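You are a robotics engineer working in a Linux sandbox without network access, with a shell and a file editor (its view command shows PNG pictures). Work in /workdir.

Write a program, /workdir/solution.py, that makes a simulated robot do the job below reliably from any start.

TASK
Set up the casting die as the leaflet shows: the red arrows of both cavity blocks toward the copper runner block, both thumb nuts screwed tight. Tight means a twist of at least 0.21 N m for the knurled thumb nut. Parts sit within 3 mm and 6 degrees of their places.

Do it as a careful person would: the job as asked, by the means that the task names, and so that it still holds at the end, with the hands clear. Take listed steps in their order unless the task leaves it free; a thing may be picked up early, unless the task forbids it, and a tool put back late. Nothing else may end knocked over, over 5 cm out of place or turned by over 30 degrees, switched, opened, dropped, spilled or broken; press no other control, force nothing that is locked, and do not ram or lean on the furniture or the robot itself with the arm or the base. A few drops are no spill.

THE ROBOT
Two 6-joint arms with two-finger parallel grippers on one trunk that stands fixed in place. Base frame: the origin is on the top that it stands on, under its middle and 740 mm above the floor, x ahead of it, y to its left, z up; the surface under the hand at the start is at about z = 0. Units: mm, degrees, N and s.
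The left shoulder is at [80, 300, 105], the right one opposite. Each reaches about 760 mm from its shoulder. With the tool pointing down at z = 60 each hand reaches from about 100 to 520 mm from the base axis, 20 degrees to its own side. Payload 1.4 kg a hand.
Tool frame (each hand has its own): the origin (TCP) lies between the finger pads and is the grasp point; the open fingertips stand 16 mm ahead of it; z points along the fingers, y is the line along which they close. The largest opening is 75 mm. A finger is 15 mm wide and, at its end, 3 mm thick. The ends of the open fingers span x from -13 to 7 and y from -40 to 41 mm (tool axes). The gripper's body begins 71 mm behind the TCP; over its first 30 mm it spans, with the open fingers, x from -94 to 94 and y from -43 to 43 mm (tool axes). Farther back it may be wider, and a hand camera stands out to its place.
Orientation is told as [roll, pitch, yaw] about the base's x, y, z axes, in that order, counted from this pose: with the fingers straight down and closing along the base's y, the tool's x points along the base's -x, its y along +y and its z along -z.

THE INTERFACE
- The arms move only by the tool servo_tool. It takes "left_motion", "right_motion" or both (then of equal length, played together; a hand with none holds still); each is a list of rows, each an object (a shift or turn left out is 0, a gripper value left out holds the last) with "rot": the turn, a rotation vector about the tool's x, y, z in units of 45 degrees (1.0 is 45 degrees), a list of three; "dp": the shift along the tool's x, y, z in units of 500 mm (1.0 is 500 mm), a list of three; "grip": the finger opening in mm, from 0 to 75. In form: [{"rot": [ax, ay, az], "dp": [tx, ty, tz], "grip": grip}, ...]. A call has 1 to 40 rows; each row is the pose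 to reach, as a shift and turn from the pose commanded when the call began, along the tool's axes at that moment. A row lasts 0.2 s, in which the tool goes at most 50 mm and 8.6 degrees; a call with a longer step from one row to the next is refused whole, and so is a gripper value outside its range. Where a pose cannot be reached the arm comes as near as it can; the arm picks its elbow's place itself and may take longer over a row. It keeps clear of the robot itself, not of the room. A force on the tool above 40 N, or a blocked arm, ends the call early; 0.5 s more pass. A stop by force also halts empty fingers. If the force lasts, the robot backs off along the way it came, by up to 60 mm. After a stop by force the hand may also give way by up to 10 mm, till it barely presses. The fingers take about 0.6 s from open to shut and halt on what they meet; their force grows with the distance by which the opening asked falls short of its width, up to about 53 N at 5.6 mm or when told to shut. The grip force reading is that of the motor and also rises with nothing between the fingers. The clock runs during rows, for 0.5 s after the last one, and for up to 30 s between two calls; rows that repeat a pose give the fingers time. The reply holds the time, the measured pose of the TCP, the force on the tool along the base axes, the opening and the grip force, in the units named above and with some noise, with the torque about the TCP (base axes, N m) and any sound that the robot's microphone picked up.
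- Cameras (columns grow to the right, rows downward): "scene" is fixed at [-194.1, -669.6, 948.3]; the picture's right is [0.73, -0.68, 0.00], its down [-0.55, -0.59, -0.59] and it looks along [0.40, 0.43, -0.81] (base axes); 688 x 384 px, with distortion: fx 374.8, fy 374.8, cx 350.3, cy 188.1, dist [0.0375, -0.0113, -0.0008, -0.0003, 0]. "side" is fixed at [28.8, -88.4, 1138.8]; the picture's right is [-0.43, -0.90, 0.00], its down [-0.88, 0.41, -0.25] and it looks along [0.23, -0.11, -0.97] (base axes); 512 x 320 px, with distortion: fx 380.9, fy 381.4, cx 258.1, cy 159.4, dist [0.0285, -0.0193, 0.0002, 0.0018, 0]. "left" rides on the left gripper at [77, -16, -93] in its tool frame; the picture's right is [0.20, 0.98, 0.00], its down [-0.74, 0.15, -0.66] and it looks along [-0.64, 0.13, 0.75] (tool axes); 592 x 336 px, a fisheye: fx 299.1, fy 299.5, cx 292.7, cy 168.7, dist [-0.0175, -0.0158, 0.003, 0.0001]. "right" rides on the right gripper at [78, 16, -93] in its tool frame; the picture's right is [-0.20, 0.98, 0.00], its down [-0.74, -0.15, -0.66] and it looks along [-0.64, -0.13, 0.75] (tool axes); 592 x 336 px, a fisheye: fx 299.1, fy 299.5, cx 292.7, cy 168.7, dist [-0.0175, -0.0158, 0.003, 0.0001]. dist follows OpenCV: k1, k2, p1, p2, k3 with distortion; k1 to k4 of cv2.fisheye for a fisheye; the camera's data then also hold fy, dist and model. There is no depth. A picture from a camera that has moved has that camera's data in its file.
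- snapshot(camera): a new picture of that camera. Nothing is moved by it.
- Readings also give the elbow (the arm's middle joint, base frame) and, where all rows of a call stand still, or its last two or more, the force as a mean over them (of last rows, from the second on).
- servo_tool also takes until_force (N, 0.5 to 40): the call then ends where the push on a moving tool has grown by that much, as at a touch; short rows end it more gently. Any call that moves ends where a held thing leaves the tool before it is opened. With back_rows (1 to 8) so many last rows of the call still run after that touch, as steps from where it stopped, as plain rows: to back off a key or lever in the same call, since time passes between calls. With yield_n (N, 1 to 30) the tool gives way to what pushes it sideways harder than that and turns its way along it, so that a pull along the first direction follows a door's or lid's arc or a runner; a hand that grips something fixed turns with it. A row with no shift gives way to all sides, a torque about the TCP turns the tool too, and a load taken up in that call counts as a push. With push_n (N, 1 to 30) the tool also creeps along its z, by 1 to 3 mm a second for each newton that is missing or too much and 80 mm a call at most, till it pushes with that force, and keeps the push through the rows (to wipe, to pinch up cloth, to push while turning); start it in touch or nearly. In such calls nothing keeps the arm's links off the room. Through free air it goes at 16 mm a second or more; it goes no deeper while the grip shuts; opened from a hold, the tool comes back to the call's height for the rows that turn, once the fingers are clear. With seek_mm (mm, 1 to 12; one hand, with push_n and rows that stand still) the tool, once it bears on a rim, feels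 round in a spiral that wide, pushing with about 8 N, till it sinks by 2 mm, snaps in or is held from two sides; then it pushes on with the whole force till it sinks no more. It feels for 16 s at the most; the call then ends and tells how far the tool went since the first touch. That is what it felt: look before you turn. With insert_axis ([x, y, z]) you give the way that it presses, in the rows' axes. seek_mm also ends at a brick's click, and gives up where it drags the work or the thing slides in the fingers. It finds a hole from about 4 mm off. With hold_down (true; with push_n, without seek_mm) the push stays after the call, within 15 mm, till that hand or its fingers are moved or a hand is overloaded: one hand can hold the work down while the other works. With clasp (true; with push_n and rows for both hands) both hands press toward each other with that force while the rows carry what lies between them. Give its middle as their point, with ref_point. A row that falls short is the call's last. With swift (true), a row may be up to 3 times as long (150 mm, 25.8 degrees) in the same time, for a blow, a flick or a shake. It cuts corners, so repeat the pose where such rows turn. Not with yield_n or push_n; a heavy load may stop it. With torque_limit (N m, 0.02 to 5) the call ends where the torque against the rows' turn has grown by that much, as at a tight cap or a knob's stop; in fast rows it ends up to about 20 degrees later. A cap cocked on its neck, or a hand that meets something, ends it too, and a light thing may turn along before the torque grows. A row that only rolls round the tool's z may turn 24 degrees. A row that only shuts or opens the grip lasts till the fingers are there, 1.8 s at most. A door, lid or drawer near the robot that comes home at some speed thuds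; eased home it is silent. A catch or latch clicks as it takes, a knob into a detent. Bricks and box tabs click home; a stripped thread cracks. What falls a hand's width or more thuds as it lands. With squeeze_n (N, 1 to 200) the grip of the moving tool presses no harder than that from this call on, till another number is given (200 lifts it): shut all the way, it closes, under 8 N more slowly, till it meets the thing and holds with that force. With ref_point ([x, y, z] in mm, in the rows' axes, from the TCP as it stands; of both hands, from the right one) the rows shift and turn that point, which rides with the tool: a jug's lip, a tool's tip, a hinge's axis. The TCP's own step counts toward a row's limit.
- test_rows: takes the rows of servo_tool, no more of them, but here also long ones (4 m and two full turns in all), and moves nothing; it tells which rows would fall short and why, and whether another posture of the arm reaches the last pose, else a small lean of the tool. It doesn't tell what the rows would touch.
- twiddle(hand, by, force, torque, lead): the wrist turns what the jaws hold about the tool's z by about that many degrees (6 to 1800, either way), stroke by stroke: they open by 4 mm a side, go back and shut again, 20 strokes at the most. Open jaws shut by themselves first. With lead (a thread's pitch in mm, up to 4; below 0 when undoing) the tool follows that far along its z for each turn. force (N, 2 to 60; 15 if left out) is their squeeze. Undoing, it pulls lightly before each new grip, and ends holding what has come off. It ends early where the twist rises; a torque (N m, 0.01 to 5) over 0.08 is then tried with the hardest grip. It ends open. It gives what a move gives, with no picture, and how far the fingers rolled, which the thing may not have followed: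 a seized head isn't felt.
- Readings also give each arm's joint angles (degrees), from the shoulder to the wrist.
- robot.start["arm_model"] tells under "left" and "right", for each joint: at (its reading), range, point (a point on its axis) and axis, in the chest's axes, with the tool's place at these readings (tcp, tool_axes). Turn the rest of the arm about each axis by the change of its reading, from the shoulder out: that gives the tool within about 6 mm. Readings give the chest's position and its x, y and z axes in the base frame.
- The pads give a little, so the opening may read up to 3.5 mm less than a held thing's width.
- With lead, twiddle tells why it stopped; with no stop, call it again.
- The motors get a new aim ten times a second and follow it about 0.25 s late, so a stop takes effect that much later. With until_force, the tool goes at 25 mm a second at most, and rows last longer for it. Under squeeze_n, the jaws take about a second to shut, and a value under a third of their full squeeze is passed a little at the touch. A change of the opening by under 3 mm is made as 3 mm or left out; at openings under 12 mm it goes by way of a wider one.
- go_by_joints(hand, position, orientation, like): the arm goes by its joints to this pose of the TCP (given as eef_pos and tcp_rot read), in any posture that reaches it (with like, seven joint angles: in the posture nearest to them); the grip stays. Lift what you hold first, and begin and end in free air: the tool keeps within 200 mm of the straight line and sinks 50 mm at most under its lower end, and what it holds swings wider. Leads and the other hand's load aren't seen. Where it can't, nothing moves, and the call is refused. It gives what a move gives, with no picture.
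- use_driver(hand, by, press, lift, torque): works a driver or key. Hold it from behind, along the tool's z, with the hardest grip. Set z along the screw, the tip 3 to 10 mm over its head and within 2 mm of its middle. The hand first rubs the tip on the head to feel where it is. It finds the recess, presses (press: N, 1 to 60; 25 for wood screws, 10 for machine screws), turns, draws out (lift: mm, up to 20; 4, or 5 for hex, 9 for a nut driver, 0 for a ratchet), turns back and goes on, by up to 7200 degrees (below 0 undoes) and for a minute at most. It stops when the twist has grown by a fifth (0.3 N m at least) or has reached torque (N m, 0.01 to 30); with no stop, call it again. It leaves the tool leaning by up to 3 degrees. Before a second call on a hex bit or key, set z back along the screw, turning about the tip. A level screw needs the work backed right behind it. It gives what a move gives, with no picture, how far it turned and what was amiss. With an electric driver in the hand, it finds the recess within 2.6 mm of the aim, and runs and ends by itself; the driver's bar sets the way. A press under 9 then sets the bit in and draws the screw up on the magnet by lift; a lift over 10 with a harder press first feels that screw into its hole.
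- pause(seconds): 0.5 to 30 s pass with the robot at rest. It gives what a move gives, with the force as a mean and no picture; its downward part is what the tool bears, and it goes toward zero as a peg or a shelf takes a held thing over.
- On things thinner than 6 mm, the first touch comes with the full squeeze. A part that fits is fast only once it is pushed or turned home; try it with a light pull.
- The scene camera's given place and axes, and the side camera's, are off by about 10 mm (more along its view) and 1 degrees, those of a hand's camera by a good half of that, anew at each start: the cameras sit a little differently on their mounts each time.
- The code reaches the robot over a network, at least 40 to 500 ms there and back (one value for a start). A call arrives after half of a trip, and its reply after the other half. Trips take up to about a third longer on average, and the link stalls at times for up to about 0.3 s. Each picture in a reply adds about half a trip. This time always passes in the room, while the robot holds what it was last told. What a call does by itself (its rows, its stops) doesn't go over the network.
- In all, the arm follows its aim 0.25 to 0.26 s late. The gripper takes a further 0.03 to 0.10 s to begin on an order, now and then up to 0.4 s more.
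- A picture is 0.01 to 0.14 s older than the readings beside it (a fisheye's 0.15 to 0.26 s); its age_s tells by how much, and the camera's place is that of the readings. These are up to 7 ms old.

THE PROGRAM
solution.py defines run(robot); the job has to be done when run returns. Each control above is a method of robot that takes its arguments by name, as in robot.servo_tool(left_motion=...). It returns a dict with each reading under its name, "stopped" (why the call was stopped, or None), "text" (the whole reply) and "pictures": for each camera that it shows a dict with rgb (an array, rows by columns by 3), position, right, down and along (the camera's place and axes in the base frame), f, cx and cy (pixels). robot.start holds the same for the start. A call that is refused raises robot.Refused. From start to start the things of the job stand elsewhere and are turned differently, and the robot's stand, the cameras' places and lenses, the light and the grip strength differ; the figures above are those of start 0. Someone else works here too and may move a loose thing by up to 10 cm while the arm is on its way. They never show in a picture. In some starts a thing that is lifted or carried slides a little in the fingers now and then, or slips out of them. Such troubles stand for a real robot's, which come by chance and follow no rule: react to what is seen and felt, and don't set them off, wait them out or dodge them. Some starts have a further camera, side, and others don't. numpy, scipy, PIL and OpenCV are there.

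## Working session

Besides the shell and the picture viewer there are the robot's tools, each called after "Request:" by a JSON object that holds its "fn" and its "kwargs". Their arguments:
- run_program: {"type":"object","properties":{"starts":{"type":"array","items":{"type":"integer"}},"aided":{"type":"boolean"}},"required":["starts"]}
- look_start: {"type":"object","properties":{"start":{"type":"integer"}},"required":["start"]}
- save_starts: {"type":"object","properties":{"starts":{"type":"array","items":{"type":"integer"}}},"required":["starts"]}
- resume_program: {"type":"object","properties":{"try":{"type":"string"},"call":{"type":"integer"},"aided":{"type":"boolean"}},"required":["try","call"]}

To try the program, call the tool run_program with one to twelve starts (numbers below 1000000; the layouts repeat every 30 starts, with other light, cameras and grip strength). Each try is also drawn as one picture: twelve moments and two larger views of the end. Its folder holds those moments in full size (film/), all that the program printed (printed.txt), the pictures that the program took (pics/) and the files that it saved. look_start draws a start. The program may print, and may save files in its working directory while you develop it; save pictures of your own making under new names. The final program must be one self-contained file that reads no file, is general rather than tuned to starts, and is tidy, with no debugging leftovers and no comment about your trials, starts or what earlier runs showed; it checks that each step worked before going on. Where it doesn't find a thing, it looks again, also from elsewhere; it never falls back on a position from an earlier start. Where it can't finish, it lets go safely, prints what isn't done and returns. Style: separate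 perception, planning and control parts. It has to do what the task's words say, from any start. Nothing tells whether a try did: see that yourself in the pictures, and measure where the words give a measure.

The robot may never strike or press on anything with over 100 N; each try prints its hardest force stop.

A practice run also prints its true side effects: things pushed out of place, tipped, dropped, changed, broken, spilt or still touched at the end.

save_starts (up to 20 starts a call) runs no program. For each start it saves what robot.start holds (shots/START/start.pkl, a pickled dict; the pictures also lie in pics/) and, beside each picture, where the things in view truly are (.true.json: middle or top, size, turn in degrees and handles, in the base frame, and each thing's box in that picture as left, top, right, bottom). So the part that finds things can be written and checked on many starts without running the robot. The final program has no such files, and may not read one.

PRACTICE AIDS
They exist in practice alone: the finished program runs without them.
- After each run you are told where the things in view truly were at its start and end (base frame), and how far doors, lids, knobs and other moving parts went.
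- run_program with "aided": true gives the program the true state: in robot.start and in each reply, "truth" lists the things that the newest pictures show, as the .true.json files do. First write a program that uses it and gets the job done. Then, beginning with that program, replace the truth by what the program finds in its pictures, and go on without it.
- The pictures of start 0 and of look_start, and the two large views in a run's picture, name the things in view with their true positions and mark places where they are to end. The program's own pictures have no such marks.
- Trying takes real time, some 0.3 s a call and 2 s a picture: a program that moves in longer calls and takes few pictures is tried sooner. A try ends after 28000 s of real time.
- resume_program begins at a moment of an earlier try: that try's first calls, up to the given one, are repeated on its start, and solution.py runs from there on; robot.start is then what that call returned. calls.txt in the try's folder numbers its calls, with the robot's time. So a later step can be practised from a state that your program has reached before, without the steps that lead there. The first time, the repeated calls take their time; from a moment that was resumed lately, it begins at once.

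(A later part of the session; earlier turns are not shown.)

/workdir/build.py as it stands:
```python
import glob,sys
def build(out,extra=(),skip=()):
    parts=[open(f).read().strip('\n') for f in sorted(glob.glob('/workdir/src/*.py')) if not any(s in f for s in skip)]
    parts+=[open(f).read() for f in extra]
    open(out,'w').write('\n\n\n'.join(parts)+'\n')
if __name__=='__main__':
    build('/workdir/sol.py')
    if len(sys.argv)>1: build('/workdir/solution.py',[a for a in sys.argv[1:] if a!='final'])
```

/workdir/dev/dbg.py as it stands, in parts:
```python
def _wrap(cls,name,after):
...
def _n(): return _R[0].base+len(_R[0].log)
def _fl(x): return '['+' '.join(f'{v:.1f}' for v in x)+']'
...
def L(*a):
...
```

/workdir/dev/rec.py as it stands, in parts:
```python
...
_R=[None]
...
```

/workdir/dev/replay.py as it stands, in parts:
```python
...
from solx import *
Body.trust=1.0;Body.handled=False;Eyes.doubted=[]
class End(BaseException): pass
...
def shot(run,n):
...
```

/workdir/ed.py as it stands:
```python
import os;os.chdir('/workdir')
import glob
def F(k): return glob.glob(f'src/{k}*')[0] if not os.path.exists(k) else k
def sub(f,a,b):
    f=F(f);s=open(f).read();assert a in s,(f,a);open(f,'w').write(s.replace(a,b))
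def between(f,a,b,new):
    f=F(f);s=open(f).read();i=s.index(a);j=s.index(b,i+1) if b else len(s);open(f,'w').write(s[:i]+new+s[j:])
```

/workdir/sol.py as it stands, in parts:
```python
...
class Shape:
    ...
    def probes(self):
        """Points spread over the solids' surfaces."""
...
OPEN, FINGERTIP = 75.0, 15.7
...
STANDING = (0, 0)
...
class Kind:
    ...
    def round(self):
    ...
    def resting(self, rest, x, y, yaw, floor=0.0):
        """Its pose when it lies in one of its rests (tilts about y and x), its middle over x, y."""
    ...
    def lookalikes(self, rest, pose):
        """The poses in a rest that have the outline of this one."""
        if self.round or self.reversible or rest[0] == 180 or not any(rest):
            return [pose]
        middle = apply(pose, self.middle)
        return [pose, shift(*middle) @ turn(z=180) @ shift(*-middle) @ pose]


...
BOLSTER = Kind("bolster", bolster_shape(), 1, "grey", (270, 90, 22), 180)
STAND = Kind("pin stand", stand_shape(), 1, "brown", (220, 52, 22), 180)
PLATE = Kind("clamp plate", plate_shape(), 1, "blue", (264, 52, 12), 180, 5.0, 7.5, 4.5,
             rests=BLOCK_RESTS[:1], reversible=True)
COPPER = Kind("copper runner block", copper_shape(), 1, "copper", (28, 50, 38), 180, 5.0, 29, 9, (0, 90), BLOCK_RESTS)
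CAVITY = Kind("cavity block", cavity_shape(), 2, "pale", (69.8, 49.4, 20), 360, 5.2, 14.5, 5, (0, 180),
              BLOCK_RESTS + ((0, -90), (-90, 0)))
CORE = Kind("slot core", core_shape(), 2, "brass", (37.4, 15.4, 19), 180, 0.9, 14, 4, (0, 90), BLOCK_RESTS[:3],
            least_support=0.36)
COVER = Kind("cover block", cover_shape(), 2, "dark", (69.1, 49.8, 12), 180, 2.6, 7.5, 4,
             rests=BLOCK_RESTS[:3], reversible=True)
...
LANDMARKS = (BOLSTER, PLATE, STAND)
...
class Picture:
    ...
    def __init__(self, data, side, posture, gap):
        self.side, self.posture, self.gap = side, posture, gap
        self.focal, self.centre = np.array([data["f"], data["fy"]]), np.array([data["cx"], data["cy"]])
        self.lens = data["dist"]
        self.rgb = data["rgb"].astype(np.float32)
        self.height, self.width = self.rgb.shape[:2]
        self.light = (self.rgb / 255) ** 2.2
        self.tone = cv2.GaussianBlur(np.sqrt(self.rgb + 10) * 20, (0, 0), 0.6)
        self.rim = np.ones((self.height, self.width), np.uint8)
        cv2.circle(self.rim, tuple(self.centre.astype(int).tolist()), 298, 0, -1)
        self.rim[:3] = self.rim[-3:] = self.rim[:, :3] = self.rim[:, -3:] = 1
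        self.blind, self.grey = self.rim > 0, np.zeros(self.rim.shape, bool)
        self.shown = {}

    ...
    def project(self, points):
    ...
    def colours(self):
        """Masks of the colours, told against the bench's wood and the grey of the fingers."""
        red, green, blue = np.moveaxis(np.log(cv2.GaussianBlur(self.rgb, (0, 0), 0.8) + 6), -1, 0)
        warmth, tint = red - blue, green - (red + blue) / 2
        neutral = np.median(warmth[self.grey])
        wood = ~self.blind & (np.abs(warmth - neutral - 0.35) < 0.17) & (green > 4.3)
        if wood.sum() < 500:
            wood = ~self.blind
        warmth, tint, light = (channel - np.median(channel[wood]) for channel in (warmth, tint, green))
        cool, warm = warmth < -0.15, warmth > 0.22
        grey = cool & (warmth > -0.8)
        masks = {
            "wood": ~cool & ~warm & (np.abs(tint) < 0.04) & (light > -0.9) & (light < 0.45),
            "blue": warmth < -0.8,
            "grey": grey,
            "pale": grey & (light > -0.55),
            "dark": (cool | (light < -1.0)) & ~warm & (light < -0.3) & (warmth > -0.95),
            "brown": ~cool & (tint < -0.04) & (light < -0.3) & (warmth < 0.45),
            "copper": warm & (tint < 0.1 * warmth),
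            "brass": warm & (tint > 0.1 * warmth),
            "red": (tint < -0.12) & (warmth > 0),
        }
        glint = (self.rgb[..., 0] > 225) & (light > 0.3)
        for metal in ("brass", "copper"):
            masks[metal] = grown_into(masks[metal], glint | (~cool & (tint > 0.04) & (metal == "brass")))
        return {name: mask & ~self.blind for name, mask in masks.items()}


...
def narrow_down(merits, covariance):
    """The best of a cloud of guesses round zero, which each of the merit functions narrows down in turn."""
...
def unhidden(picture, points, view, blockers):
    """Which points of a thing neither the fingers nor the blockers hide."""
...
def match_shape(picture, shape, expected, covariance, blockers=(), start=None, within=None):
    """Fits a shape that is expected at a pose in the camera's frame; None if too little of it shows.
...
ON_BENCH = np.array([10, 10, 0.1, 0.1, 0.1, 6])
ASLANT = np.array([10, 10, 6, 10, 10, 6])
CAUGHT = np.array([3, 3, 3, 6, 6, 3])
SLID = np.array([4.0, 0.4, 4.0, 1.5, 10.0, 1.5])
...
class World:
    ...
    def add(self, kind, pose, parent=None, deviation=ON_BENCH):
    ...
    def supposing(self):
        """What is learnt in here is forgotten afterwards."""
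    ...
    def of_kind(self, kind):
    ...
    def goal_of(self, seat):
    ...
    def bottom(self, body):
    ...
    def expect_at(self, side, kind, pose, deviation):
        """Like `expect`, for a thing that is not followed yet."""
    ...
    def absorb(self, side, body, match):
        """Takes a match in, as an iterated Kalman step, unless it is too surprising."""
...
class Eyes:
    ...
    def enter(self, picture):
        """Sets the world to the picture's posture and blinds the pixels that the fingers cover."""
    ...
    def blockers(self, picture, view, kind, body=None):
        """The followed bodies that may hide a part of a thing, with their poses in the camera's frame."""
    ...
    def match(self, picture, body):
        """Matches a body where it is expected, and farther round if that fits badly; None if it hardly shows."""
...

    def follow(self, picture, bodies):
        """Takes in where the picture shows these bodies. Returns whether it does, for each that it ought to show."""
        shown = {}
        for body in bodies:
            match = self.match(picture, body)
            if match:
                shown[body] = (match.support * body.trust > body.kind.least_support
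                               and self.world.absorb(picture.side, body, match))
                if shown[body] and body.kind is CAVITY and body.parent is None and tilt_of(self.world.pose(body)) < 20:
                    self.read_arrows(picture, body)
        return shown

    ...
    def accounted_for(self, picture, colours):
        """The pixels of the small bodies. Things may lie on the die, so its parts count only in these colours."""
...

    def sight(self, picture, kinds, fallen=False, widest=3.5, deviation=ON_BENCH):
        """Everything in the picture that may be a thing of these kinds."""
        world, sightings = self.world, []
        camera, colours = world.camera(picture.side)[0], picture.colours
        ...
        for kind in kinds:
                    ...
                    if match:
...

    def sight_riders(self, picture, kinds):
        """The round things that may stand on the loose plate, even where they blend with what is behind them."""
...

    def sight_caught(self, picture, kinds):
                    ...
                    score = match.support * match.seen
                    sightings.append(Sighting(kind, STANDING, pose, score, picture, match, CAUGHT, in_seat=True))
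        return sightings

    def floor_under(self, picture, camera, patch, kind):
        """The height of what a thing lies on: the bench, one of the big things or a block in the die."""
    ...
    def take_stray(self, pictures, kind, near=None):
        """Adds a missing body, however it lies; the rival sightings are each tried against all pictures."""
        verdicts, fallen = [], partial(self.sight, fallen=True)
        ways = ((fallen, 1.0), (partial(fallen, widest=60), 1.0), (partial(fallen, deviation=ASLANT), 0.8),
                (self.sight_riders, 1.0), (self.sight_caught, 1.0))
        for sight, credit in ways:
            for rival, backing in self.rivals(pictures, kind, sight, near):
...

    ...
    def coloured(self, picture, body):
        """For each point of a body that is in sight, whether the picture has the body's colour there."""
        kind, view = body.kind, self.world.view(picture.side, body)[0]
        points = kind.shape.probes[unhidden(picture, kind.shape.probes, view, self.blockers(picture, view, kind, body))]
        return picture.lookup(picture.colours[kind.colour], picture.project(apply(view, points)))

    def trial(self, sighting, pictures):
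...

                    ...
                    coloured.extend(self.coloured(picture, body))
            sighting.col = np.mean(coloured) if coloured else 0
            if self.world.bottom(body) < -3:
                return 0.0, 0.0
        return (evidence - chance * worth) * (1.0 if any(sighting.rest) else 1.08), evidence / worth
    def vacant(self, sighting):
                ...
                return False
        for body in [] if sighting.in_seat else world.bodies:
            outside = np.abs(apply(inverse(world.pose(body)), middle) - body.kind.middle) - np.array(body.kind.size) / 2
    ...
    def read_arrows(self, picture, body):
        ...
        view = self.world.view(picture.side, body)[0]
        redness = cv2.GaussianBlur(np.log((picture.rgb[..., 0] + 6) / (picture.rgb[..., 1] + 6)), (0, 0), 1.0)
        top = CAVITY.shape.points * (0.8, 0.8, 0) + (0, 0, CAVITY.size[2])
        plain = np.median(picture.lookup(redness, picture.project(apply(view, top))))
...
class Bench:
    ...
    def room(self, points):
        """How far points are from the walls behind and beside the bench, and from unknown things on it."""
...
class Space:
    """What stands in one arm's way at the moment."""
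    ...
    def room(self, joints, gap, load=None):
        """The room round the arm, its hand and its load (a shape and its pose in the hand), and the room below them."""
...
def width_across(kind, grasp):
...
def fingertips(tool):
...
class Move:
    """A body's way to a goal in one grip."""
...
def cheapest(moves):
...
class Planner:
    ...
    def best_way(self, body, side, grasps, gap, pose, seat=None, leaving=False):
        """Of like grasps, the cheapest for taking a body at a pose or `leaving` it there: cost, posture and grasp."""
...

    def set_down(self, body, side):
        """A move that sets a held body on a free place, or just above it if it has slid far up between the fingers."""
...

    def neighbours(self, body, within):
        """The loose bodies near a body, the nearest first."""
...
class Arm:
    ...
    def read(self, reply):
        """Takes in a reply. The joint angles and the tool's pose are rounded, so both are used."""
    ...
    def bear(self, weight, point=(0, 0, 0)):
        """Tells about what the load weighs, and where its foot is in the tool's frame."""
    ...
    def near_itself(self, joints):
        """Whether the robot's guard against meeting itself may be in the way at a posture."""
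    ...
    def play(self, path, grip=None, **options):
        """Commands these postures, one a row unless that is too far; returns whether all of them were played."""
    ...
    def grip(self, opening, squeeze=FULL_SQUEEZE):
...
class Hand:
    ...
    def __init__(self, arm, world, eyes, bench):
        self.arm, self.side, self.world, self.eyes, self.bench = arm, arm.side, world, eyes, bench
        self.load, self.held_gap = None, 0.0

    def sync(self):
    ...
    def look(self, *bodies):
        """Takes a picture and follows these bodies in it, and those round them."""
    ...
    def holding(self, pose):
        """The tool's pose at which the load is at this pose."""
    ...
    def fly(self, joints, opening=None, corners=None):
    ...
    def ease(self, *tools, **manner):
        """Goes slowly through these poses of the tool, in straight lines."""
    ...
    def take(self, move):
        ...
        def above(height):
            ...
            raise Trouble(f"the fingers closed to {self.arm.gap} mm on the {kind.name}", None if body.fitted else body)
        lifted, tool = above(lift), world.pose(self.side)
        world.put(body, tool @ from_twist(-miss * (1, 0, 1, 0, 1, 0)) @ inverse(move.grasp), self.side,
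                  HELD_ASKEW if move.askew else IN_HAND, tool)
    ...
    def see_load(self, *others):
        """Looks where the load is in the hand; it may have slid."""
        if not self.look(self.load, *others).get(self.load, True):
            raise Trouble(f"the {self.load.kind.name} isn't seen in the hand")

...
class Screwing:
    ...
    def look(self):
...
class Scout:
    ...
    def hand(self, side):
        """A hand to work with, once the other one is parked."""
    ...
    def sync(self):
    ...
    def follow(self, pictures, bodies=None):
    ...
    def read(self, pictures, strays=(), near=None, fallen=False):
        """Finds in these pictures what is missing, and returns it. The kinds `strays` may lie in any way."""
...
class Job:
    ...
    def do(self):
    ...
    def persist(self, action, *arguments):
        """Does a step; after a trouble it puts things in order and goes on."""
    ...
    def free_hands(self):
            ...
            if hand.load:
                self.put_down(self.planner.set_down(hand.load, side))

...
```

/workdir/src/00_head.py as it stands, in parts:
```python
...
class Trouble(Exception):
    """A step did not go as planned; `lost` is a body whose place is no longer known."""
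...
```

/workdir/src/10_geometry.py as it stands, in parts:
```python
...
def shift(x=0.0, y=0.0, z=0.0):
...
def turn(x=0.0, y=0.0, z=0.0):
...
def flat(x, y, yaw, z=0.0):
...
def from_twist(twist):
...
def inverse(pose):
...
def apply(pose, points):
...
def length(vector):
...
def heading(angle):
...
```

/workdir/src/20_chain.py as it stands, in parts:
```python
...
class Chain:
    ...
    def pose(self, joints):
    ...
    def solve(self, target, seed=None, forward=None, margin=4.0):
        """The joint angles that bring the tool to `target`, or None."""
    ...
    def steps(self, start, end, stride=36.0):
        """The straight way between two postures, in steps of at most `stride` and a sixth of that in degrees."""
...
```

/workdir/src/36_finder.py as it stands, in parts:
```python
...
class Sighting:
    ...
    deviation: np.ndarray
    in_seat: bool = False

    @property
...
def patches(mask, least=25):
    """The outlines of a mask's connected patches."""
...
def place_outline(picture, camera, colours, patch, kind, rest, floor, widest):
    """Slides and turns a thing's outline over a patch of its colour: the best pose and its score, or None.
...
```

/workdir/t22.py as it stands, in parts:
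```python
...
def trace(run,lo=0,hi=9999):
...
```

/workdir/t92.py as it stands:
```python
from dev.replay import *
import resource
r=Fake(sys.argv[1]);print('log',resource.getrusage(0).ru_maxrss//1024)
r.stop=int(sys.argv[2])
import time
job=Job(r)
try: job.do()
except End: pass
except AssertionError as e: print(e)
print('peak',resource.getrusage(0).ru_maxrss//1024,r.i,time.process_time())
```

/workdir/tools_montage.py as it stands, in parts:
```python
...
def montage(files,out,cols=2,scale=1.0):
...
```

```bash
cd /workdir; export OMP_NUM_THREADS=1; cat > t96.py <<'E'
from dev.replay import *
import re
np.set_printoptions(precision=0,suppress=True,linewidth=220)
# a cover supposed on the bare cavity, in the pictures after each core was fitted
def one(d):
    run=os.path.basename(d);L=open(d+'/trace.txt').read().split('\n');o=[]
    try: i=next(k for k,l in enumerate(L) if 'TAKE cover' in l)
    except StopIteration: return ''
    n=[int(l.split()[0]) for l in L[:i] if ' look ' in l][-1]
    try: W,E,p,b=shot(run,n)
    except Exception as e: return ''
    if b[0].kind is not CORE or not b[0].fitted: return ''
    seat=min(W.steps[3],key=lambda s:length(W.goal_of(s)[:3,3]-W.pose(b[0])[:3,3]))
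    for z in (0,-8):
        with W.supposing():
            c=W.add(COVER,W.goal_of(seat)@shift(z=z),None,CAUGHT);m=E.match(p,c)
            if m: W.absorb(p.side,c,m);o.append(f'{m.support:.2f}/{E.coloured(p,c).mean():.2f}/{W.bottom(c)-36:.0f}')
    return ' '.join(o)
if __name__=='__main__':
    from multiprocessing import Pool
    print(' | '.join(filter(None,Pool(2).imap(one,sorted(glob.glob('/workdir/runs/04[789]*'))))))
E
sed -i 's/^Body.trust=1.0;/Body.trust=1.0;/' dev/replay.py; time python3 t96.py
```

```text
multiprocessing.pool.RemoteTraceback: 
"""
Traceback (most recent call last):
  File "/workdir/t96.py", line 13, in one
    seat=min(W.steps[3],key=lambda s:length(W.goal_of(s)[:3,3]-W.pose(b[0])[:3,3]))
             ^^^^^^^
AttributeError: 'World' object has no attribute 'steps'
"""

The above exception was the direct cause of the following exception:

Traceback (most recent call last):
  File "/workdir/t96.py", line 21, in <module>
    print(' | '.join(filter(None,Pool(2).imap(one,sorted(glob.glob('/workdir/runs/04[789]*'))))))
          ~~~~~~~~~~^^^^^^^^^^^^^^^^^^^^^^^^^^^^^^^^^^^^^^^^^^^^^^^^^^^^^^^^^^^^^^^^^^^^^^^^^^^^
AttributeError: 'World' object has no attribute 'steps'

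real	0m0.394s
user	0m0.343s
sys	0m0.091s
```

```bash
cd /workdir; export OMP_NUM_THREADS=1; sed -i 's/W.steps\[3\]/leaflet()[3]/' t96.py; time python3 t96.py
```

```text
0.57/0.38/-14 0.73/0.52/-13 | 0.64/0.38/-12 0.83/0.38/-14 | 0.51/0.32/-2 0.60/0.57/-10 | 0.81/0.18/-13 0.86/0.16/-15 | 0.75/0.16/-14 0.86/0.18/-14 | 0.83/0.03/-13 0.86/0.08/-14 | 0.53/0.23/-12 0.83/0.21/-15 | 0.49/0.48/-9 0.85/0.27/-13 | 0.83/0.46/-12 0.84/0.40/-13 | 0.54/0.36/-11 0.68/0.50/-13 | 0.54/0.41/-14 0.86/0.12/-13 | 0.72/0.21/-14 0.85/0.19/-14 | 0.69/0.63/-12 0.74/0.62/-13 | 0.41/0.52/-5 0.64/0.59/-12 | 0.55/0.47/-6 0.67/0.57/-12 | 0.54/0.45/-8 0.73/0.56/-15 | 0.54/0.30/-5 0.88/0.08/-16 | 0.46/0.46/-9 0.87/0.20/-12 | 0.79/0.17/-13 0.87/0.19/-14 | 0.69/0.18/-11 0.82/0.09/-15 | 0.69/0.25/-14 0.71/0.16/-14 | 0.68/0.09/-8 0.92/0.02/-14 | 0.56/0.59/-12 0.74/0.57/-13 | 0.62/0.17/-14 0.69/0.42/-13 | 0.66/0.44/-13 0.69/0.41/-13 | 0.58/0.39/7 0.70/0.49/-13 | 0.53/0.44/-13 0.73/0.51/-13 | 0.57/0.35/-0 0.64/0.40/-14 | 0.51/0.38/2 0.70/0.50/-12 | 0.43/0.28/-7 0.78/0.24/-14 | 0.73/0.39/-13 0.73/0.34/-13 | 0.55/0.30/-10 0.73/0.45/-13 | 0.42/0.22/-6 0.77/0.29/-14
real	0m4.618s
user	0m5.889s
sys	0m0.943s
```

```bash
cd /workdir; export OMP_NUM_THREADS=1; cat > e1.py <<'E'
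from ed import *
sub('38',"""        points = kind.shape.probes[unhidden(picture, kind.shape.probes, view, self.blockers(picture, view, kind, body))]
""","""        points = 0.8 * kind.shape.probes + 0.2 * kind.middle
        points = points[unhidden(picture, points, view, self.blockers(picture, view, kind, body))]
""")
E
python3 e1.py; python3 build.py; python3 t96.py | tr '|' '\n' | tr ' ' '\n' | awk -F/ 'NF==3 && $3>-7' | tr '\n' ' '; python3 t95.py 047 048 049_start19 049_start200
```

```text
0.51/0.34/-2 0.41/0.33/-5 0.55/0.36/-6 0.54/0.07/-5 0.58/0.31/7 0.57/0.29/-0 0.51/0.23/2 0.42/0.10/-6 cavity block ['0.85s', '0.88', '0.90', '0.92', '0.95', '0.95', '0.95', '0.95', '0.96', '0.96', '0.96s', '0.96s', '0.97', '0.99']
clamp plate  ['0.98s']
copper runne ['1.00', '1.00', '1.00']
cover block  ['0.51', '0.81', '0.88', '0.90s', '0.92', '0.92s', '0.93', '0.93', '0.97', '0.97s']
guide pillar ['0.56s', '0.86', '0.87']
pouring cone ['0.56s', '0.66s']
slot core    ['0.96', '0.97', '0.97s', '1.00', '1.00', '1.00', '1.00', '1.00']
sprue bush   ['1.00', '1.00', '1.00', '1.00', '1.00', '1.00', '1.00', '1.00', '1.00', '1.00']
thick washer ['0.57', '0.61', '0.63', '0.68', '0.74', '0.76', '0.78', '0.80']
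thumb nut    ['0.99s', '1.00', '1.00', '1.00', '1.00', '1.00']
cover block  048_155 1221 True ev 135 su 0.73 col 0.51 [ 90. -15.   6.] 
guide pillar 048_163 1279 True ev 42 su 0.57 col 0.56 [289.  20.  37.] seat
pouring cone 048_152 1963 True ev 147 su 0.66 col 0.56 [ 289. -154.   89.] seat
thick washer 048_167 2038 True ev 50 su 0.59 col 0.57 [284. -64.  66.] 
```

```bash
cd /workdir; export OMP_NUM_THREADS=1; cat > e1.py <<'E'
from ed import *
sub('36',"    in_seat: bool = False\n","    seat: Seat = None            # the one that it has dropped into\n")
open('src/36_finder.py','a').write('''

def lean_into(kind, pose, views):
    """Shifts and tilts a thing till its outline fits a patch in several pictures at once; None if they lack one.

    Each view is a picture, the base frame as its camera has it, and the patches of the thing's colour.
    """
    middle, bearings, outlines = apply(pose, kind.middle), heading(np.arange(0, 360, 22.5)), []
    corners = apply(pose, kind.shape.corners[ConvexHull(kind.shape.corners).vertices]) - middle
    for picture, base, found in sorted(views, key=lambda view: length(apply(view[1], middle))):
        pixel = tuple(picture.project(apply(base, middle)))
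        depths = [cv2.pointPolygonTest(patch, pixel, True) for patch in found]
        if max(depths, default=-np.inf) > -8 and len(outlines) < 4:
            outlines.append((picture, base, (found[np.argmax(depths)][:, 0] @ bearings).max(axis=0)))

    def merit(tolerance, guesses):
        turns = Rotation.from_rotvec(guesses[:, 3:], degrees=True).as_matrix()
        points = corners @ turns.transpose(0, 2, 1) + middle + guesses[:, None, :3]
        misfits = np.array([(picture.project(apply(base, points)) @ bearings).max(axis=1) - extents
                            for picture, base, extents in outlines])
        return np.mean(1 / (1 + (misfits / tolerance) ** 2), axis=(0, 2))

    if len(outlines) < 2:
        return None
    twist = narrow_down([partial(merit, tolerance) for tolerance in np.geomspace(12, 2, 7)], np.diag(LEANING ** 2))
    return shift(*middle) @ from_twist(twist) @ shift(*-middle) @ pose
''')
sub('34',"CAUGHT = np.array","LEANING = np.array([15, 15, 12, 25, 25, 25])\nCAUGHT = np.array")
between('38',"    def sight(self, picture, kinds","    def sight_riders",'''    def free_colours(self, picture, kinds):
        """The picture's colours where no followed body accounts for them."""
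        taken = self.accounted_for(picture, {kind.colour for kind in kinds})
        return {name: mask & ~taken for name, mask in picture.colours.items()}

    def sight(self, picture, kinds, fallen=False, widest=3.5, deviation=ON_BENCH, views=None):
        """Everything in the picture that may be a thing of these kinds. With `views` it may lean in any way."""
        world, sightings = self.world, []
        camera, colours = world.camera(picture.side)[0], self.free_colours(picture, kinds)
        for kind in kinds:
            rests = kind.rests if fallen else kind.rests[:kind.usual]
            for patch, rest in itertools.product(patches(colours[kind.colour]), rests):
                floor = self.floor_under(picture, camera, patch, kind)
                score, pose = place_outline(picture, camera, colours, patch, kind, rest, floor, widest) or (0, None)
                if views and score:
                    pose = lean_into(kind, pose, views)
                for pose in kind.lookalikes(rest, pose) if pose is not None else []:
                    view, covariance = world.expect_at(picture.side, kind, pose, deviation)
                    match = match_shape(picture, kind.shape, view, covariance, within=4 if kind in LANDMARKS else 2)
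                    if match:
                        sightings.append(Sighting(kind, rest, pose, score * match.support, picture, match, deviation))
        return sightings

''')
sub('38',"picture, match, CAUGHT, in_seat=True))","picture, match, CAUGHT, seat))")
sub('38',"for body in [] if sighting.in_seat else world.bodies:","for body in [] if sighting.seat else world.bodies:")
sub('38',"""        verdicts, fallen = [], partial(self.sight, fallen=True)
        ways = ((fallen, 1.0), (partial(fallen, widest=60), 1.0), (partial(fallen, deviation=ASLANT), 0.8),
                (self.sight_riders, 1.0), (self.sight_caught, 1.0))
""","""        verdicts, views, fallen = [], [], partial(self.sight, fallen=True)
        for picture in pictures:
            self.enter(picture)
            views.append((picture, inverse(self.world.camera(picture.side)[0]),
                          patches(self.free_colours(picture, [kind])[kind.colour])))
        ways = ((fallen, 1.0), (partial(fallen, widest=60), 1.0), (partial(fallen, deviation=ASLANT), 0.8),
                (partial(fallen, deviation=CAUGHT, views=views), 0.75), (self.sight_riders, 1.0),
                (self.sight_caught, 1.0))
""")
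sub('38',"""            sighting.col = np.mean(coloured) if coloured else 0
            if self.world.bottom(body) < -3:
""","""            floor = self.world.goal_of(sighting.seat)[2, 3] if sighting.seat else 0.0
            if self.world.bottom(body) < floor - 3 or sum(coloured) < 0.42 * len(coloured):
""")
sub('24',"""        middle = apply(pose, self.middle)
        return [pose, shift(*middle) @ turn(z=180) @ shift(*-middle) @ pose]""","""        upward = np.round(self.resting(rest, 0, 0, 0)[2, :3])
        return [pose, pose @ shift(*self.middle) @ turn(*180 * upward) @ shift(*-self.middle)]""")
E
python3 e1.py; python3 build.py; python3 lint.py | grep -v foreign;  time python3 t89.py f 047 048 049_start19 049_start200 | cut -c1-200; python3 t71.py 047_start122 r1058 1066 | grep -v outline | awk '{print}' | tail -32 | cut -c1-100
```

```text
undefined set()
unused {'run'}
attrs never read set()
long 0 lines 3216
047_start131 812 cover block OLD [] NEW [(array([269.4, -14.8,  41.1]), 1)]
048_start151 1024 guide pillar OLD [] NEW [(array([ 205.8, -286.3,    5. ]), 90)]
048_start151 952 guide pillar OLD [(array([ 207.9, -283.7,    0.6]), 89)] NEW [(array([ 208.5, -284.5,    5. ]), 90)]
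048_start153 2277 thick washer OLD [(array([301.7, -74.8,  66. ]), 0)] NEW [(array([298.7, -77.6,  66. ]), 0)]
048_start155 2075 thumb nut OLD [(array([280. , -18.2,   6.9]), 0)] NEW [(array([281.8, -16.9,   7. ]), 180)]
048_start155 2083 thumb nut OLD [(array([280.9, -17.2,   7. ]), 0)] NEW [(array([281.6, -16.7,   7. ]), 180)]
048_start163 1855 thick washer OLD [] NEW [(array([269.1, 208.5,  65.9]), 0)]
63 same of 70
[('cavity block', array([ 292.52, -203.34,   26.08]))]
real	3m12.273s
user	6m17.480s
sys	0m1.279s
Traceback (most recent call last):
  File "/workdir/t71.py", line 18, in <module>
    montage([np.where(m[...,None],(0,255,0),p.rgb[...,::-1]).astype(np.uint8) for p,m in ims[:6]],'v/f.png',3,1)
    ~~~~~~~^^^^^^^^^^^^^^^^^^^^^^^^^^^^^^^^^^^^^^^^^^^^^^^^^^^^^^^^^^^^^^^^^^^^^^^^^^^^^^^^^^^^^^^^^^^^^^^^^^^^^
  File "/workdir/tools_montage.py", line 5, in montage
    h=max(i.shape[0] for i in ims);w=max(i.shape[1] for i in ims)
ValueError: max() iterable argument is empty
```

```bash
cd /workdir; export OMP_NUM_THREADS=1; grep -n "rgb" src/*.py | cut -c1-160; cat > e1.py <<'E'
from ed import *
sub('30','''        self.rgb = data["rgb"].astype(np.float32)
''','''        self.rgb = data["rgb"]
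''')
sub('30',"self.light = (self.rgb / 255) ** 2.2","self.light = (np.float32(self.rgb) / 255) ** 2.2")
sub('30',"np.sqrt(self.rgb + 10) * 20","np.sqrt(np.float32(self.rgb) + 10) * 20")
sub('30',"cv2.GaussianBlur(self.rgb, (0, 0), 0.8)","cv2.GaussianBlur(np.float32(self.rgb), (0, 0), 0.8)")
sub('38',"""        redness = cv2.GaussianBlur(np.log((picture.rgb[..., 0] + 6) / (picture.rgb[..., 1] + 6)), (0, 0), 1.0)
""","""        tones = np.log(np.float32(picture.rgb) + 6)
        redness = cv2.GaussianBlur(tones[..., 0] - tones[..., 1], (0, 0), 1.0)
""")
sub('62',"self.load, self.held_gap = None, 0.0","self.load, self.held_gap, self.taken_from = None, 0.0, None")
sub('62',"""        lifted, tool = above(lift), world.pose(self.side)
""","""        lifted, tool, self.taken_from = above(lift), world.pose(self.side), world.pose(body)
""")
between('52',"    def set_down(self, body, side):","    def neighbours",'''    def set_down(self, body, side, taken_from):
        """A move that sets a held body on a free place, or else back where it was taken from.

        If it has slid far up between the fingers, it is let go of just above that place.
        """
        self.known = {}
        kind, tool = body.kind, self.world.pose(side)
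        grasp = inverse(self.world.pose(body)) @ tool
        gap, moves = width_across(kind, grasp) + 10, []
        sites = self.sites(body, dict.fromkeys([STANDING, *kind.rests]), tool[:3, 3], 25)
        for site in itertools.chain(sites, [[taken_from]]):
            for goal in site:
                goal = shift(z=np.clip(2.5 - fingertips(goal @ grasp)[:, 2].min(), 0, 8)) @ goal
                cost, _, leave = self.best_way(body, side, kind.spins @ grasp, gap, goal, leaving=True)
                if cost < np.inf:
                    moves.append(Move(body, side, grasp, goal, leave @ inverse(grasp), OPEN, None, cost))
            if moves and cheapest(moves).cost < 14:
                break
        if not moves:
            raise Trouble(f"there is no place to set the {kind.name} down")
        return cheapest(moves)

''')
sub('70',"self.planner.set_down(hand.load, side)","self.planner.set_down(hand.load, side, hand.taken_from)")
E
python3 e1.py; python3 build.py; python3 lint.py | grep -v foreign; grep -A2 -E '^1058 TROUBLE' runs/047_start122/trace.txt | cut -c1-150; grep -h READ runs/04[78]*/trace.txt | grep -E "', ([1-7][0-9]|1[0-6][0-9])\)" | cut -c1-100
```

```text
src/30_picture.py:17:        self.rgb = data["rgb"].astype(np.float32)
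src/30_picture.py:18:        self.height, self.width = self.rgb.shape[:2]
src/30_picture.py:19:        self.light = (self.rgb / 255) ** 2.2
src/30_picture.py:20:        self.tone = cv2.GaussianBlur(np.sqrt(self.rgb + 10) * 20, (0, 0), 0.6)
src/30_picture.py:68:        red, green, blue = np.moveaxis(np.log(cv2.GaussianBlur(self.rgb, (0, 0), 0.8) + 6), -1, 0)
src/30_picture.py:88:        glint = (self.rgb[..., 0] > 225) & (light > 0.3)
src/38_eyes.py:358:        redness = cv2.GaussianBlur(np.log((picture.rgb[..., 0] + 6) / (picture.rgb[..., 1] + 6)), (0, 0), 1.0)
undefined set()
unused {'run'}
attrs never read set()
long 0 lines 3221
  1077 READ 3 True [('cavity block', '[175.7 37.5 20.5]', 17)]
  911 READ 11 True [('cover block', '[576.2 -107.5 6.2]', 10)]
  1060 READ 9 False [('cover block', '[580.3 -133.9 1.3]', 12)]
  1127 READ 3 True [('sprue bush', '[471.4 -347.5 12.1]', 60)]
  1249 READ 3 True [('slot core', '[277.2 -109.5 43.6]', 15)]
  2460 READ 3 True [('thumb nut', '[278.4 144.5 90.1]', 13)]
```

```bash
cd /workdir; export OMP_NUM_THREADS=1; cat dev/x11.py dev/noscrew.py; python3 t71.py 047_start122 r1058 1078 | grep -v outline | sort -k1,1 -s | awk '{print}' | tail -14 | cut -c1-100
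```

```text
# practice only: lets go of some parts on the way, to try the recovery
_plan={}
def _drop(hand,when):
    if not _plan:
        st=_R[0].start;rng=np.random.default_rng(int(abs(st['left_eef_pos'][0]*10+st['right_eef_pos'][1]*1000+st['left_eef_pos'][2]*100000)))
        kinds=[COPPER,CAVITY,CORE,COVER,PILLAR,BUSH,CONE,WASHER,NUT,PLATE]
        for i in rng.choice(10,3,replace=False,p=np.array([1,1,1,1,1,1,1,1,1,.4])/9.4): _plan[kinds[i].name]=rng.choice(['lift','lane','hover'],p=[.5,.2,.3])
        L('PLAN',_plan);_plan['x']=0
    if hand.load and _plan.get(hand.load.kind.name)==when:
        _plan[hand.load.kind.name]=None;L(_n(),'DROP',hand.load.kind.name,when,_fl(hand.world.middle(hand.load)));print('DROP',hand.load.kind.name,when)
        hand.arm.grip(hand.arm.gap+6);hand.arm.grip(0);hand.check(True)
_wrap(Hand,'take',lambda s,r,m:_drop(s,'lift'))
_wrap(Fitting,'approach',lambda s,r:_drop(s.hand,'lane'))
_settle=Hand.settle
_inatt=[False]
_att=Fitting.attempt
def _attempt(s,st):
    _inatt[0]=True
    try: return _att(s,st)
    finally: _inatt[0]=False
Fitting.attempt=_attempt
_wrap(Hand,'settle',lambda s,r,*a,**k:_inatt[0] and _drop(s,'hover'))
Screwing.run_down=Screwing.snug=Screwing.tighten=lambda s:None
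def _screw(s,seat,action):
    if action is Screwing.run_down and s.nuts[seat].at_nut: L('  sweep',len(s.nuts[seat].sweep()[0]));s.nuts[seat].leave()
Job.screw=_screw
  trial cavity block (-90, 0) [182.  43.  35.] 0.25 [0. 0.]
  trial cavity block (180, 0) [177.  38.  21.] 0.71 [104.39   0.7 ]
  trial cavity block (0, 0) [177.  38.  21.] 0.68 [208.73   0.73]
  trial cavity block (-90, 0) [177.  37.  22.] 0.57 [104.17   0.7 ]
  trial cavity block (90, 0) [177.  37.  22.] 0.56 [115.11   0.74]
  trial cavity block (90, 0) [177.  37.  22.] 0.54 [193.26   0.73]
  trial cavity block (-90, 0) [177.  37.  22.] 0.54 [193.33   0.73]
  trial cavity block (0, 90) [177.  38.  21.] 0.52 [115.17   0.74]
  trial cavity block (0, -90) [177.  38.  21.] 0.51 [115.21   0.74]
  trial cavity block (0, 90) [177.  38.  21.] 0.5 [198.55   0.75]
  trial cavity block (0, -90) [177.  38.  21.] 0.5 [198.56   0.75]
  trial cavity block (-90, 0) [174.  38.  26.] 0.2 [0. 0.]
  trial cavity block (90, 0) [174.  38.  26.] 0.2 [0. 0.]
[('cavity block', array([ 292.62, -203.43,   25.98])), ('cavity block', array([176.13,  37.76,  20.5
```

```bash
cd /workdir; for s in 1002 1006 1010; do echo $s; ls runs/050_start$s/pics/*.png | xargs -n1 basename | sed 's/.png//;s/_right/r/;s/_left/l/' | sort -n | tail -n +36 | tr '\n' ' ' | cut -c1-1200; echo; done
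```

```text
1002
140l 144l 149l 154l 163l 167l 267r 270r 274r 285r 290r 292r 299r 303r 540l 544l 547l 554l 563l 608l 612l 615l 624l 629l 635l 639l 1302r 1304r 1306r 1308r 1316r 1324r 1365r 1368r 1371r 1379r 1388r 1391r 1394r 1403r 1409r 1415r 1417r 1420r 1422r 1427r 1429r 1431r 1436r 1438r 1440r 1442r 1446r 1452r 1457r 1461r 1580l 1583l 1586l 1589l 1597l 1602l 1605l 1609l 1619r 1621r 1623r 1625r 1629r 1633r 1637r 1641r 1749r 1752r 1756r 1759r 1767r 1773r 1782r 1787r 1865r 1868r 1871r 1880r 1888r 1891r 1895r 1904r 1910r 1931l 1933l 1935l 1937l 1939l 1943l 1948l 1950l 1956l 1960l 1997r 1999r 2001r 2003r 2009r 2013r 2015r 2021r 2025r 2064r 2067r 2070r 2076r 2080r 2086r 2090r 2371l 2374l 2377l 2380l 2389l 2394l 2402l 2410l 2418l 2467l 2470l 2473l 2478l 2483l 2491l 2495l 2516l 2519l 2522l 2531l 2536l 2538l 2545l 2549l 2552l 2554l 2556l 2558l 2562l 2567l 2572l 2582l 2591l 2601l 2611l 2620l 2629l 2639l 2648l 2659r 2661r 2663r 2665r 2667r 2671r 2676r 2681r 2686r 2692r 2698r 2705r 2711r 2717r 2723r 2729r 2733r 2736r 2742r 2751l 2753l 2755l 2763l 2772l 2781l 2790r 2792r 2796r 2804r 2806r 2811r 2820l 2822l 2829l 

1006
406r 409r 412r 416r 424r 432r 446r 453r 567r 570r 572r 574r 580r 588r 599r 606r 696r 698r 700r 711r 718r 730r 736r 1100l 1102l 1104l 1106l 1114l 1122l 1163r 1166r 1169r 1177r 1181r 1187r 1191r 1562r 1564r 1566r 1568r 1571r 1578r 1586r 1591r 1594r 1597r 1605r 1613r 1622r 1628r 1791r 1793r 1795r 1806r 1808r 1810r 1865r 1867r 1869r 1878r 1885r 1890r 1897r 1934r 1937r 1940r 1951r 1958r 1963r 1970r 2006r 2008r 2010r 2014r 2019r 2025r 2029r 2032r 2034r 2036r 2038r 2042r 2049r 2053r 2062r 2068r 2113r 2115r 2117r 2122r 2124r 2126r 2129r 2131r 2133r 2135r 2137r 2141r 2147r 2158r 2164r 2245r 2248r 2251r 2256r 2261r 2273r 2279r 2286r 2288r 2290r 2292r 2296r 2300r 2309r 2313r 2405r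 2407r 2409r 2411r 2413r 2417r 2423r 2436r 2442r 2548l 2550l 2552l 2554l 2560l 2568l 2601r 2604r 2607r 2612r 2617r 2619r 2629r 2632r 2637r 2662r 2664r 2666r 2668r 2672r 2677r 2684r 2688r 2712r 2715r 2718r 2724r 2729r 2734r 2749r 2758r 2768r 2778r 2787r 2796r 2806r 2815r 2829r 2832r 2835r 2846r 2851r 2860r 2888r 2897r 2908r 2917r 2927r 2936r 2946r 2955r 2960r 2988r 2997r 3006r 3008r 3010r 3024r 3033r 3042r 3053r 3055r 3063r 3078r 3080r 3086r 

1010
154l 168l 175l 293l 295l 297l 306l 314l 317l 329l 335l 419l 421l 423l 426l 432l 440l 443l 454l 461l 744l 748l 751l 761l 767l 777l 783l 802l 805l 809l 818l 824l 833l 845l 853l 922l 925l 930l 935l 961l 964l 967l 978l 984l 992l 996l 1090l 1093l 1097l 1103l 1110l 1115l 1121l 1163l 1165l 1167l 1169l 1175l 1182l 1188l 1194l 1321r 1324r 1327r 1334r 1342r 1345r 1349r 1358r 1364r 1398l 1400l 1403l 1405l 1410l 1417l 1426l 1432l 1453r 1456r 1459r 1466r 1474r 1477r 1480r 1490r 1496r 1534l 1536l 1538l 1543l 1548l 1560l 1566l 1618l 1620l 1622l 1625l 1629l 1634l 1645l 1651l 1743l 1753r 1758r 1763r 1914r 1917r 1920r 1923r 1930r 1938r 1940r 1942r 1944r 1987l 1990l 1993l 2000l 2006l 2009l 2020l 2026l 2123l 2125l 2127l 2131l 2136l 2143l 2148l 2174l 2176l 2178l 2180l 2184l 2190l 2202l 2208l 2210l 2212l 2214l 2217l 2221l 2226l 2231l 2239l 2248l 2257l 2267l 2277l 2286l 2295l 2305l 2332l 2334l 2336l 2338l 2346l 2354l 2363l 2366l 2369l 2377l 2383l 2391l 2418l 2428l 2437l 2447l 2456l 2465l 2475l 2485l 2494l 2496l 2498l 2504l 2513l 2522l 2524l 2526l 2551l 2561l 2571l 2583l 2585l 2591l 2599l 2601l 2607l 
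```

```bash
cd /workdir; python3 - <<'E'
import cv2,glob
from tools_montage import montage
ims=[]
for s,ns in ((1002,(2389,2394,2402,2410,2418)),(1006,(2413,2417,2423,2436,2442)),(1006,(2560,2568,2612,2617,2619)),(1010,(818,824,833,845,853))):
    for n in ns:
        f=glob.glob(f'runs/050_start{s}/pics/{n}_*.png')[0];im=cv2.imread(f)[20:290,130:470].copy();cv2.putText(im,f'{s} {n}',(3,15),0,.55,(0,255,0),2);ims.append(im)
montage(ims,'v/f.png',5,1.15)
E
```

```text
(no output)
```

View /workdir/v/f.png

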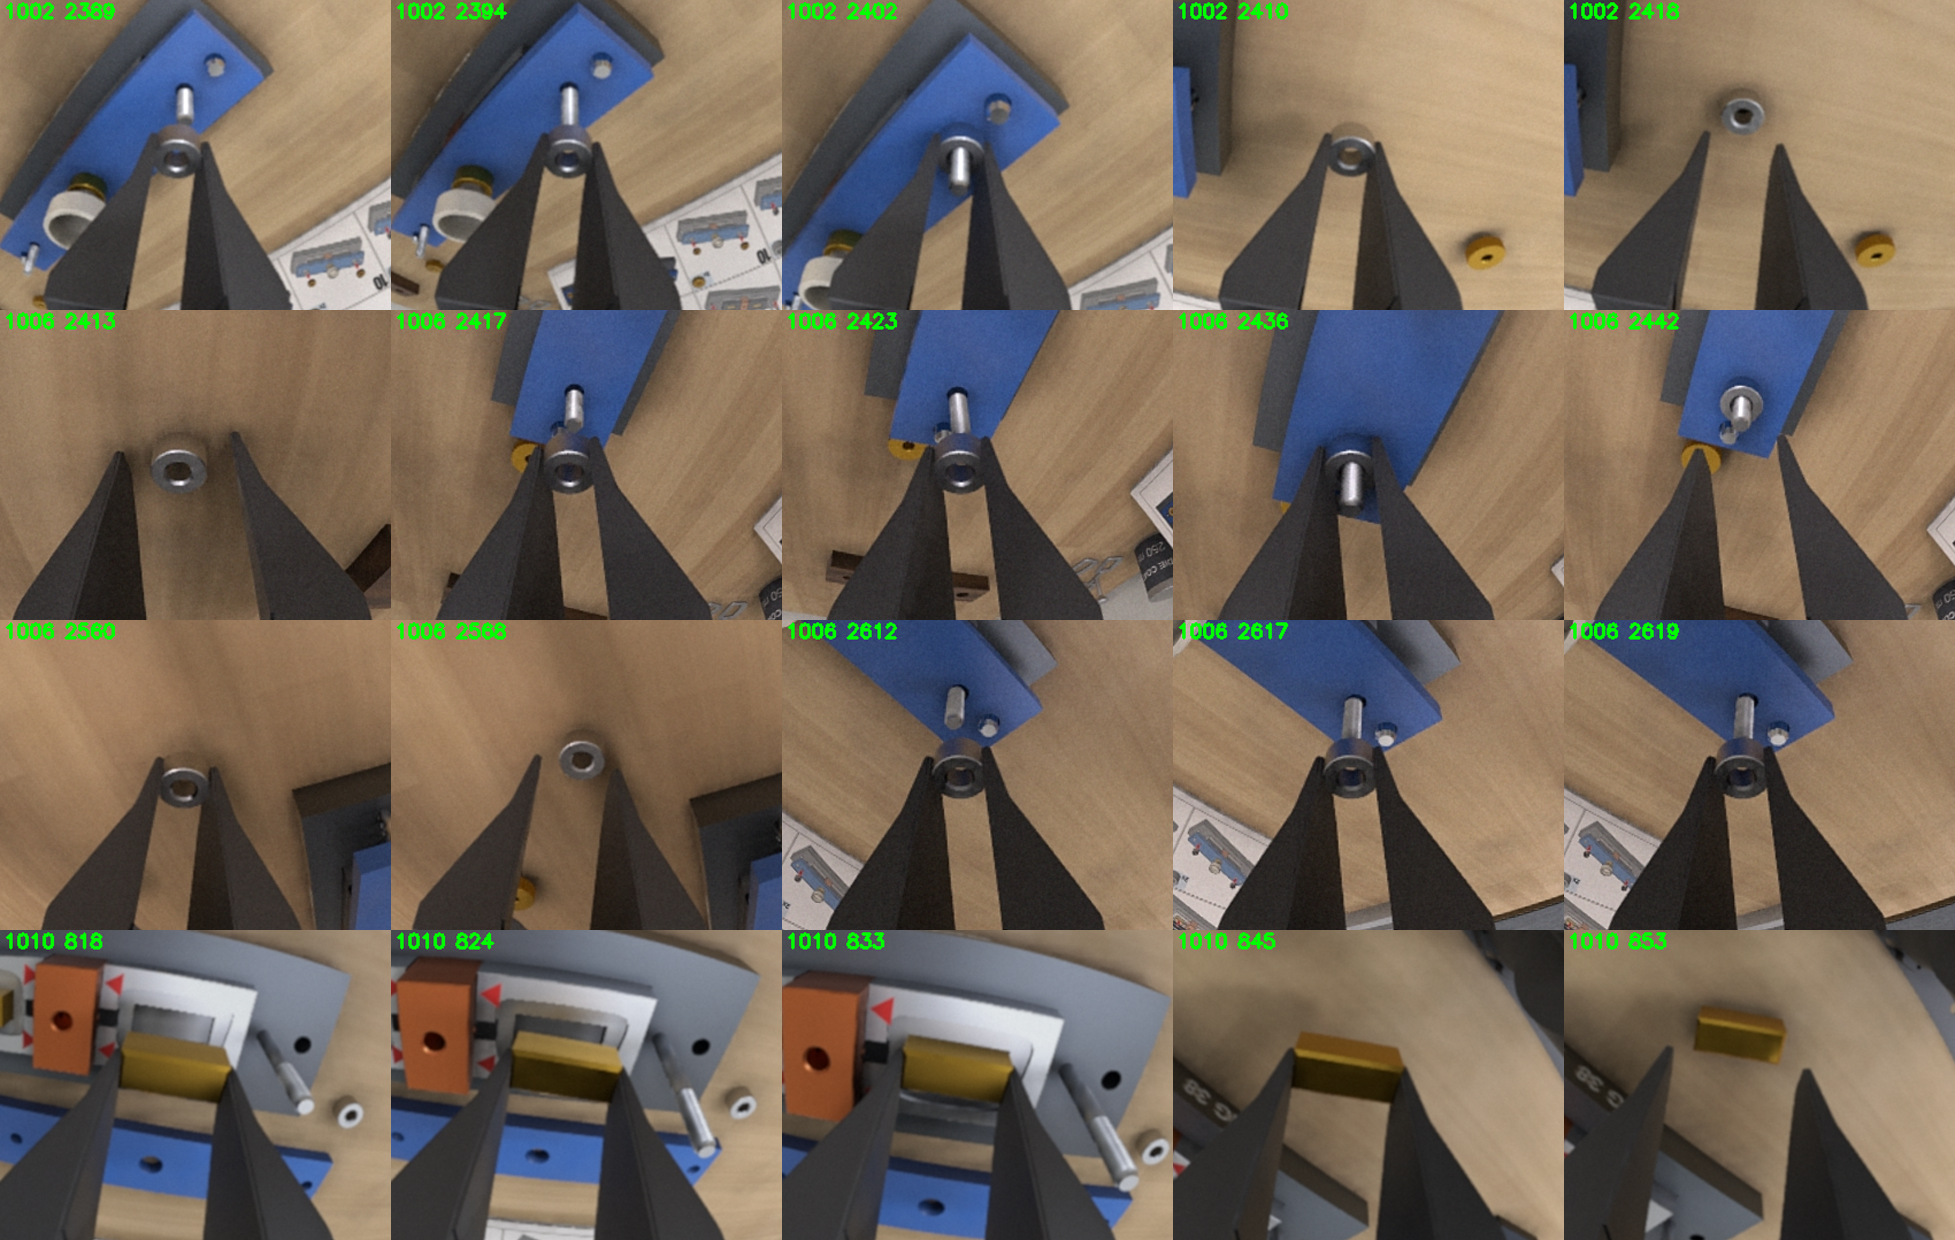

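```bash
cd /workdir; export OMP_NUM_THREADS=1; cat > e1.py <<'E'
from ed import *
sub('38',"    def follow(self, picture, bodies):","    def follow(self, picture, bodies, trust=1.0):")
sub('38',"(match.support * body.trust > body.kind.least_support","(match.support * max(body.trust, trust) > body.kind.least_support")
sub('62','''        """Looks where the load is in the hand; it may have slid."""
        if not self.look(self.load, *others).get(self.load, True):
            raise Trouble(f"the {self.load.kind.name} isn't seen in the hand")''','''        """Looks where the load is in the hand; it may have slid. As it is surely there, a faint match will do."""
        load = self.load
        if not (self.look(load, *others).get(load, True) or self.eyes.follow(self.last, [load], 1.35).get(load)):
            raise Trouble(f"the {load.kind.name} isn't seen in the hand")''')
E
python3 e1.py; python3 - <<'E'
import json
P=[json.load(open(f'/workdir/runs/050_start{s}/pics/000_left.json'))['position'] for s in (1004,1010)]
open('/workdir/dev/x12.py','w').write('''# practice only: lets go of some blocks over the edge of a big thing, to try the recovery
_PLAIN=%r
_plan={};_rng=[None]
def _lean(hand):
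    st=_R[0].start
    if any(length(np.array(st['pictures']['left']['position'])-p)<.2 for p in _PLAIN): return
    if not _plan:
        rng=_rng[0]=np.random.default_rng(int(abs(st['left_eef_pos'][0]*10+st['right_eef_pos'][1]*1000+st['left_eef_pos'][2]*100000)))
        for k in (COPPER,CAVITY,CORE,COVER): _plan[k.name]=rng.random()<(.4 if k is COPPER else .8)
    rng,W,body=_rng[0],hand.world,hand.load;kind=body.kind
    if not _plan.get(kind.name): return
    for _ in range(400):
        other=W.of_kind([BOLSTER,BOLSTER,PLATE,STAND][rng.integers(4)])[0];size=other.kind.size
        spot=apply(W.pose(other),(rng.uniform(-.45,.45)*size[0],rng.choice((1,-1))*(size[1]/2+rng.uniform(.05,.3)*min(kind.size[:2])),size[2]+8))
        goal=flat(*spot[:2],rng.uniform(0,360),spot[2])
        js=[W.solve(hand.side,hand.holding(shift(z=h)@goal),None,margin=6) for h in (40,0)]
        if any(j is None for j in js) or hand.arm.near_itself(js[1]): continue
        if min(Space(W,hand.bench,hand.side).room(js[1],hand.arm.gap+8,hand.carried))<5: continue
        _plan[kind.name]=False
        hand.fly(js[0]);hand.ease(hand.holding(goal),stride=4,fading=2)
        L(_n(),'DROP',kind.name,other.kind.name,_fl(W.middle(body)));print('DROP',kind.name,other.kind.name)
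        hand.arm.grip(hand.arm.gap+8);hand.arm.play([hand.arm.aim]*3);hand.load=None;hand.arm.bear(0.0);hand.sync()
        raise Trouble('forced drop',body)
_wrap(Hand,'take',lambda s,r,m:_lean(s))
def _work(s):
    for seats in s.world.steps[:4]: s.persist(s.fill,seats)
Job.work=_work
Job.undone=lambda s:[seat.kind.name for seats in s.world.steps[:4] for seat in seats if not seat.body] or ['-']
''' % P)
E
python3 build.py; python3 lint.py | grep -v foreign; python3 t92.py 049_start196 400; python3 build.py dev/rec.py dev/dbg.py dev/x12.py; rm -rf runs/03* ; df -h /workdir | tail -1
```

```text
undefined set()
unused {'run'}
attrs never read set()
long 0 lines 3222
log 182
peak 419 400 32.255405093
/dev/vda        252G   28G   54G  35% /
```

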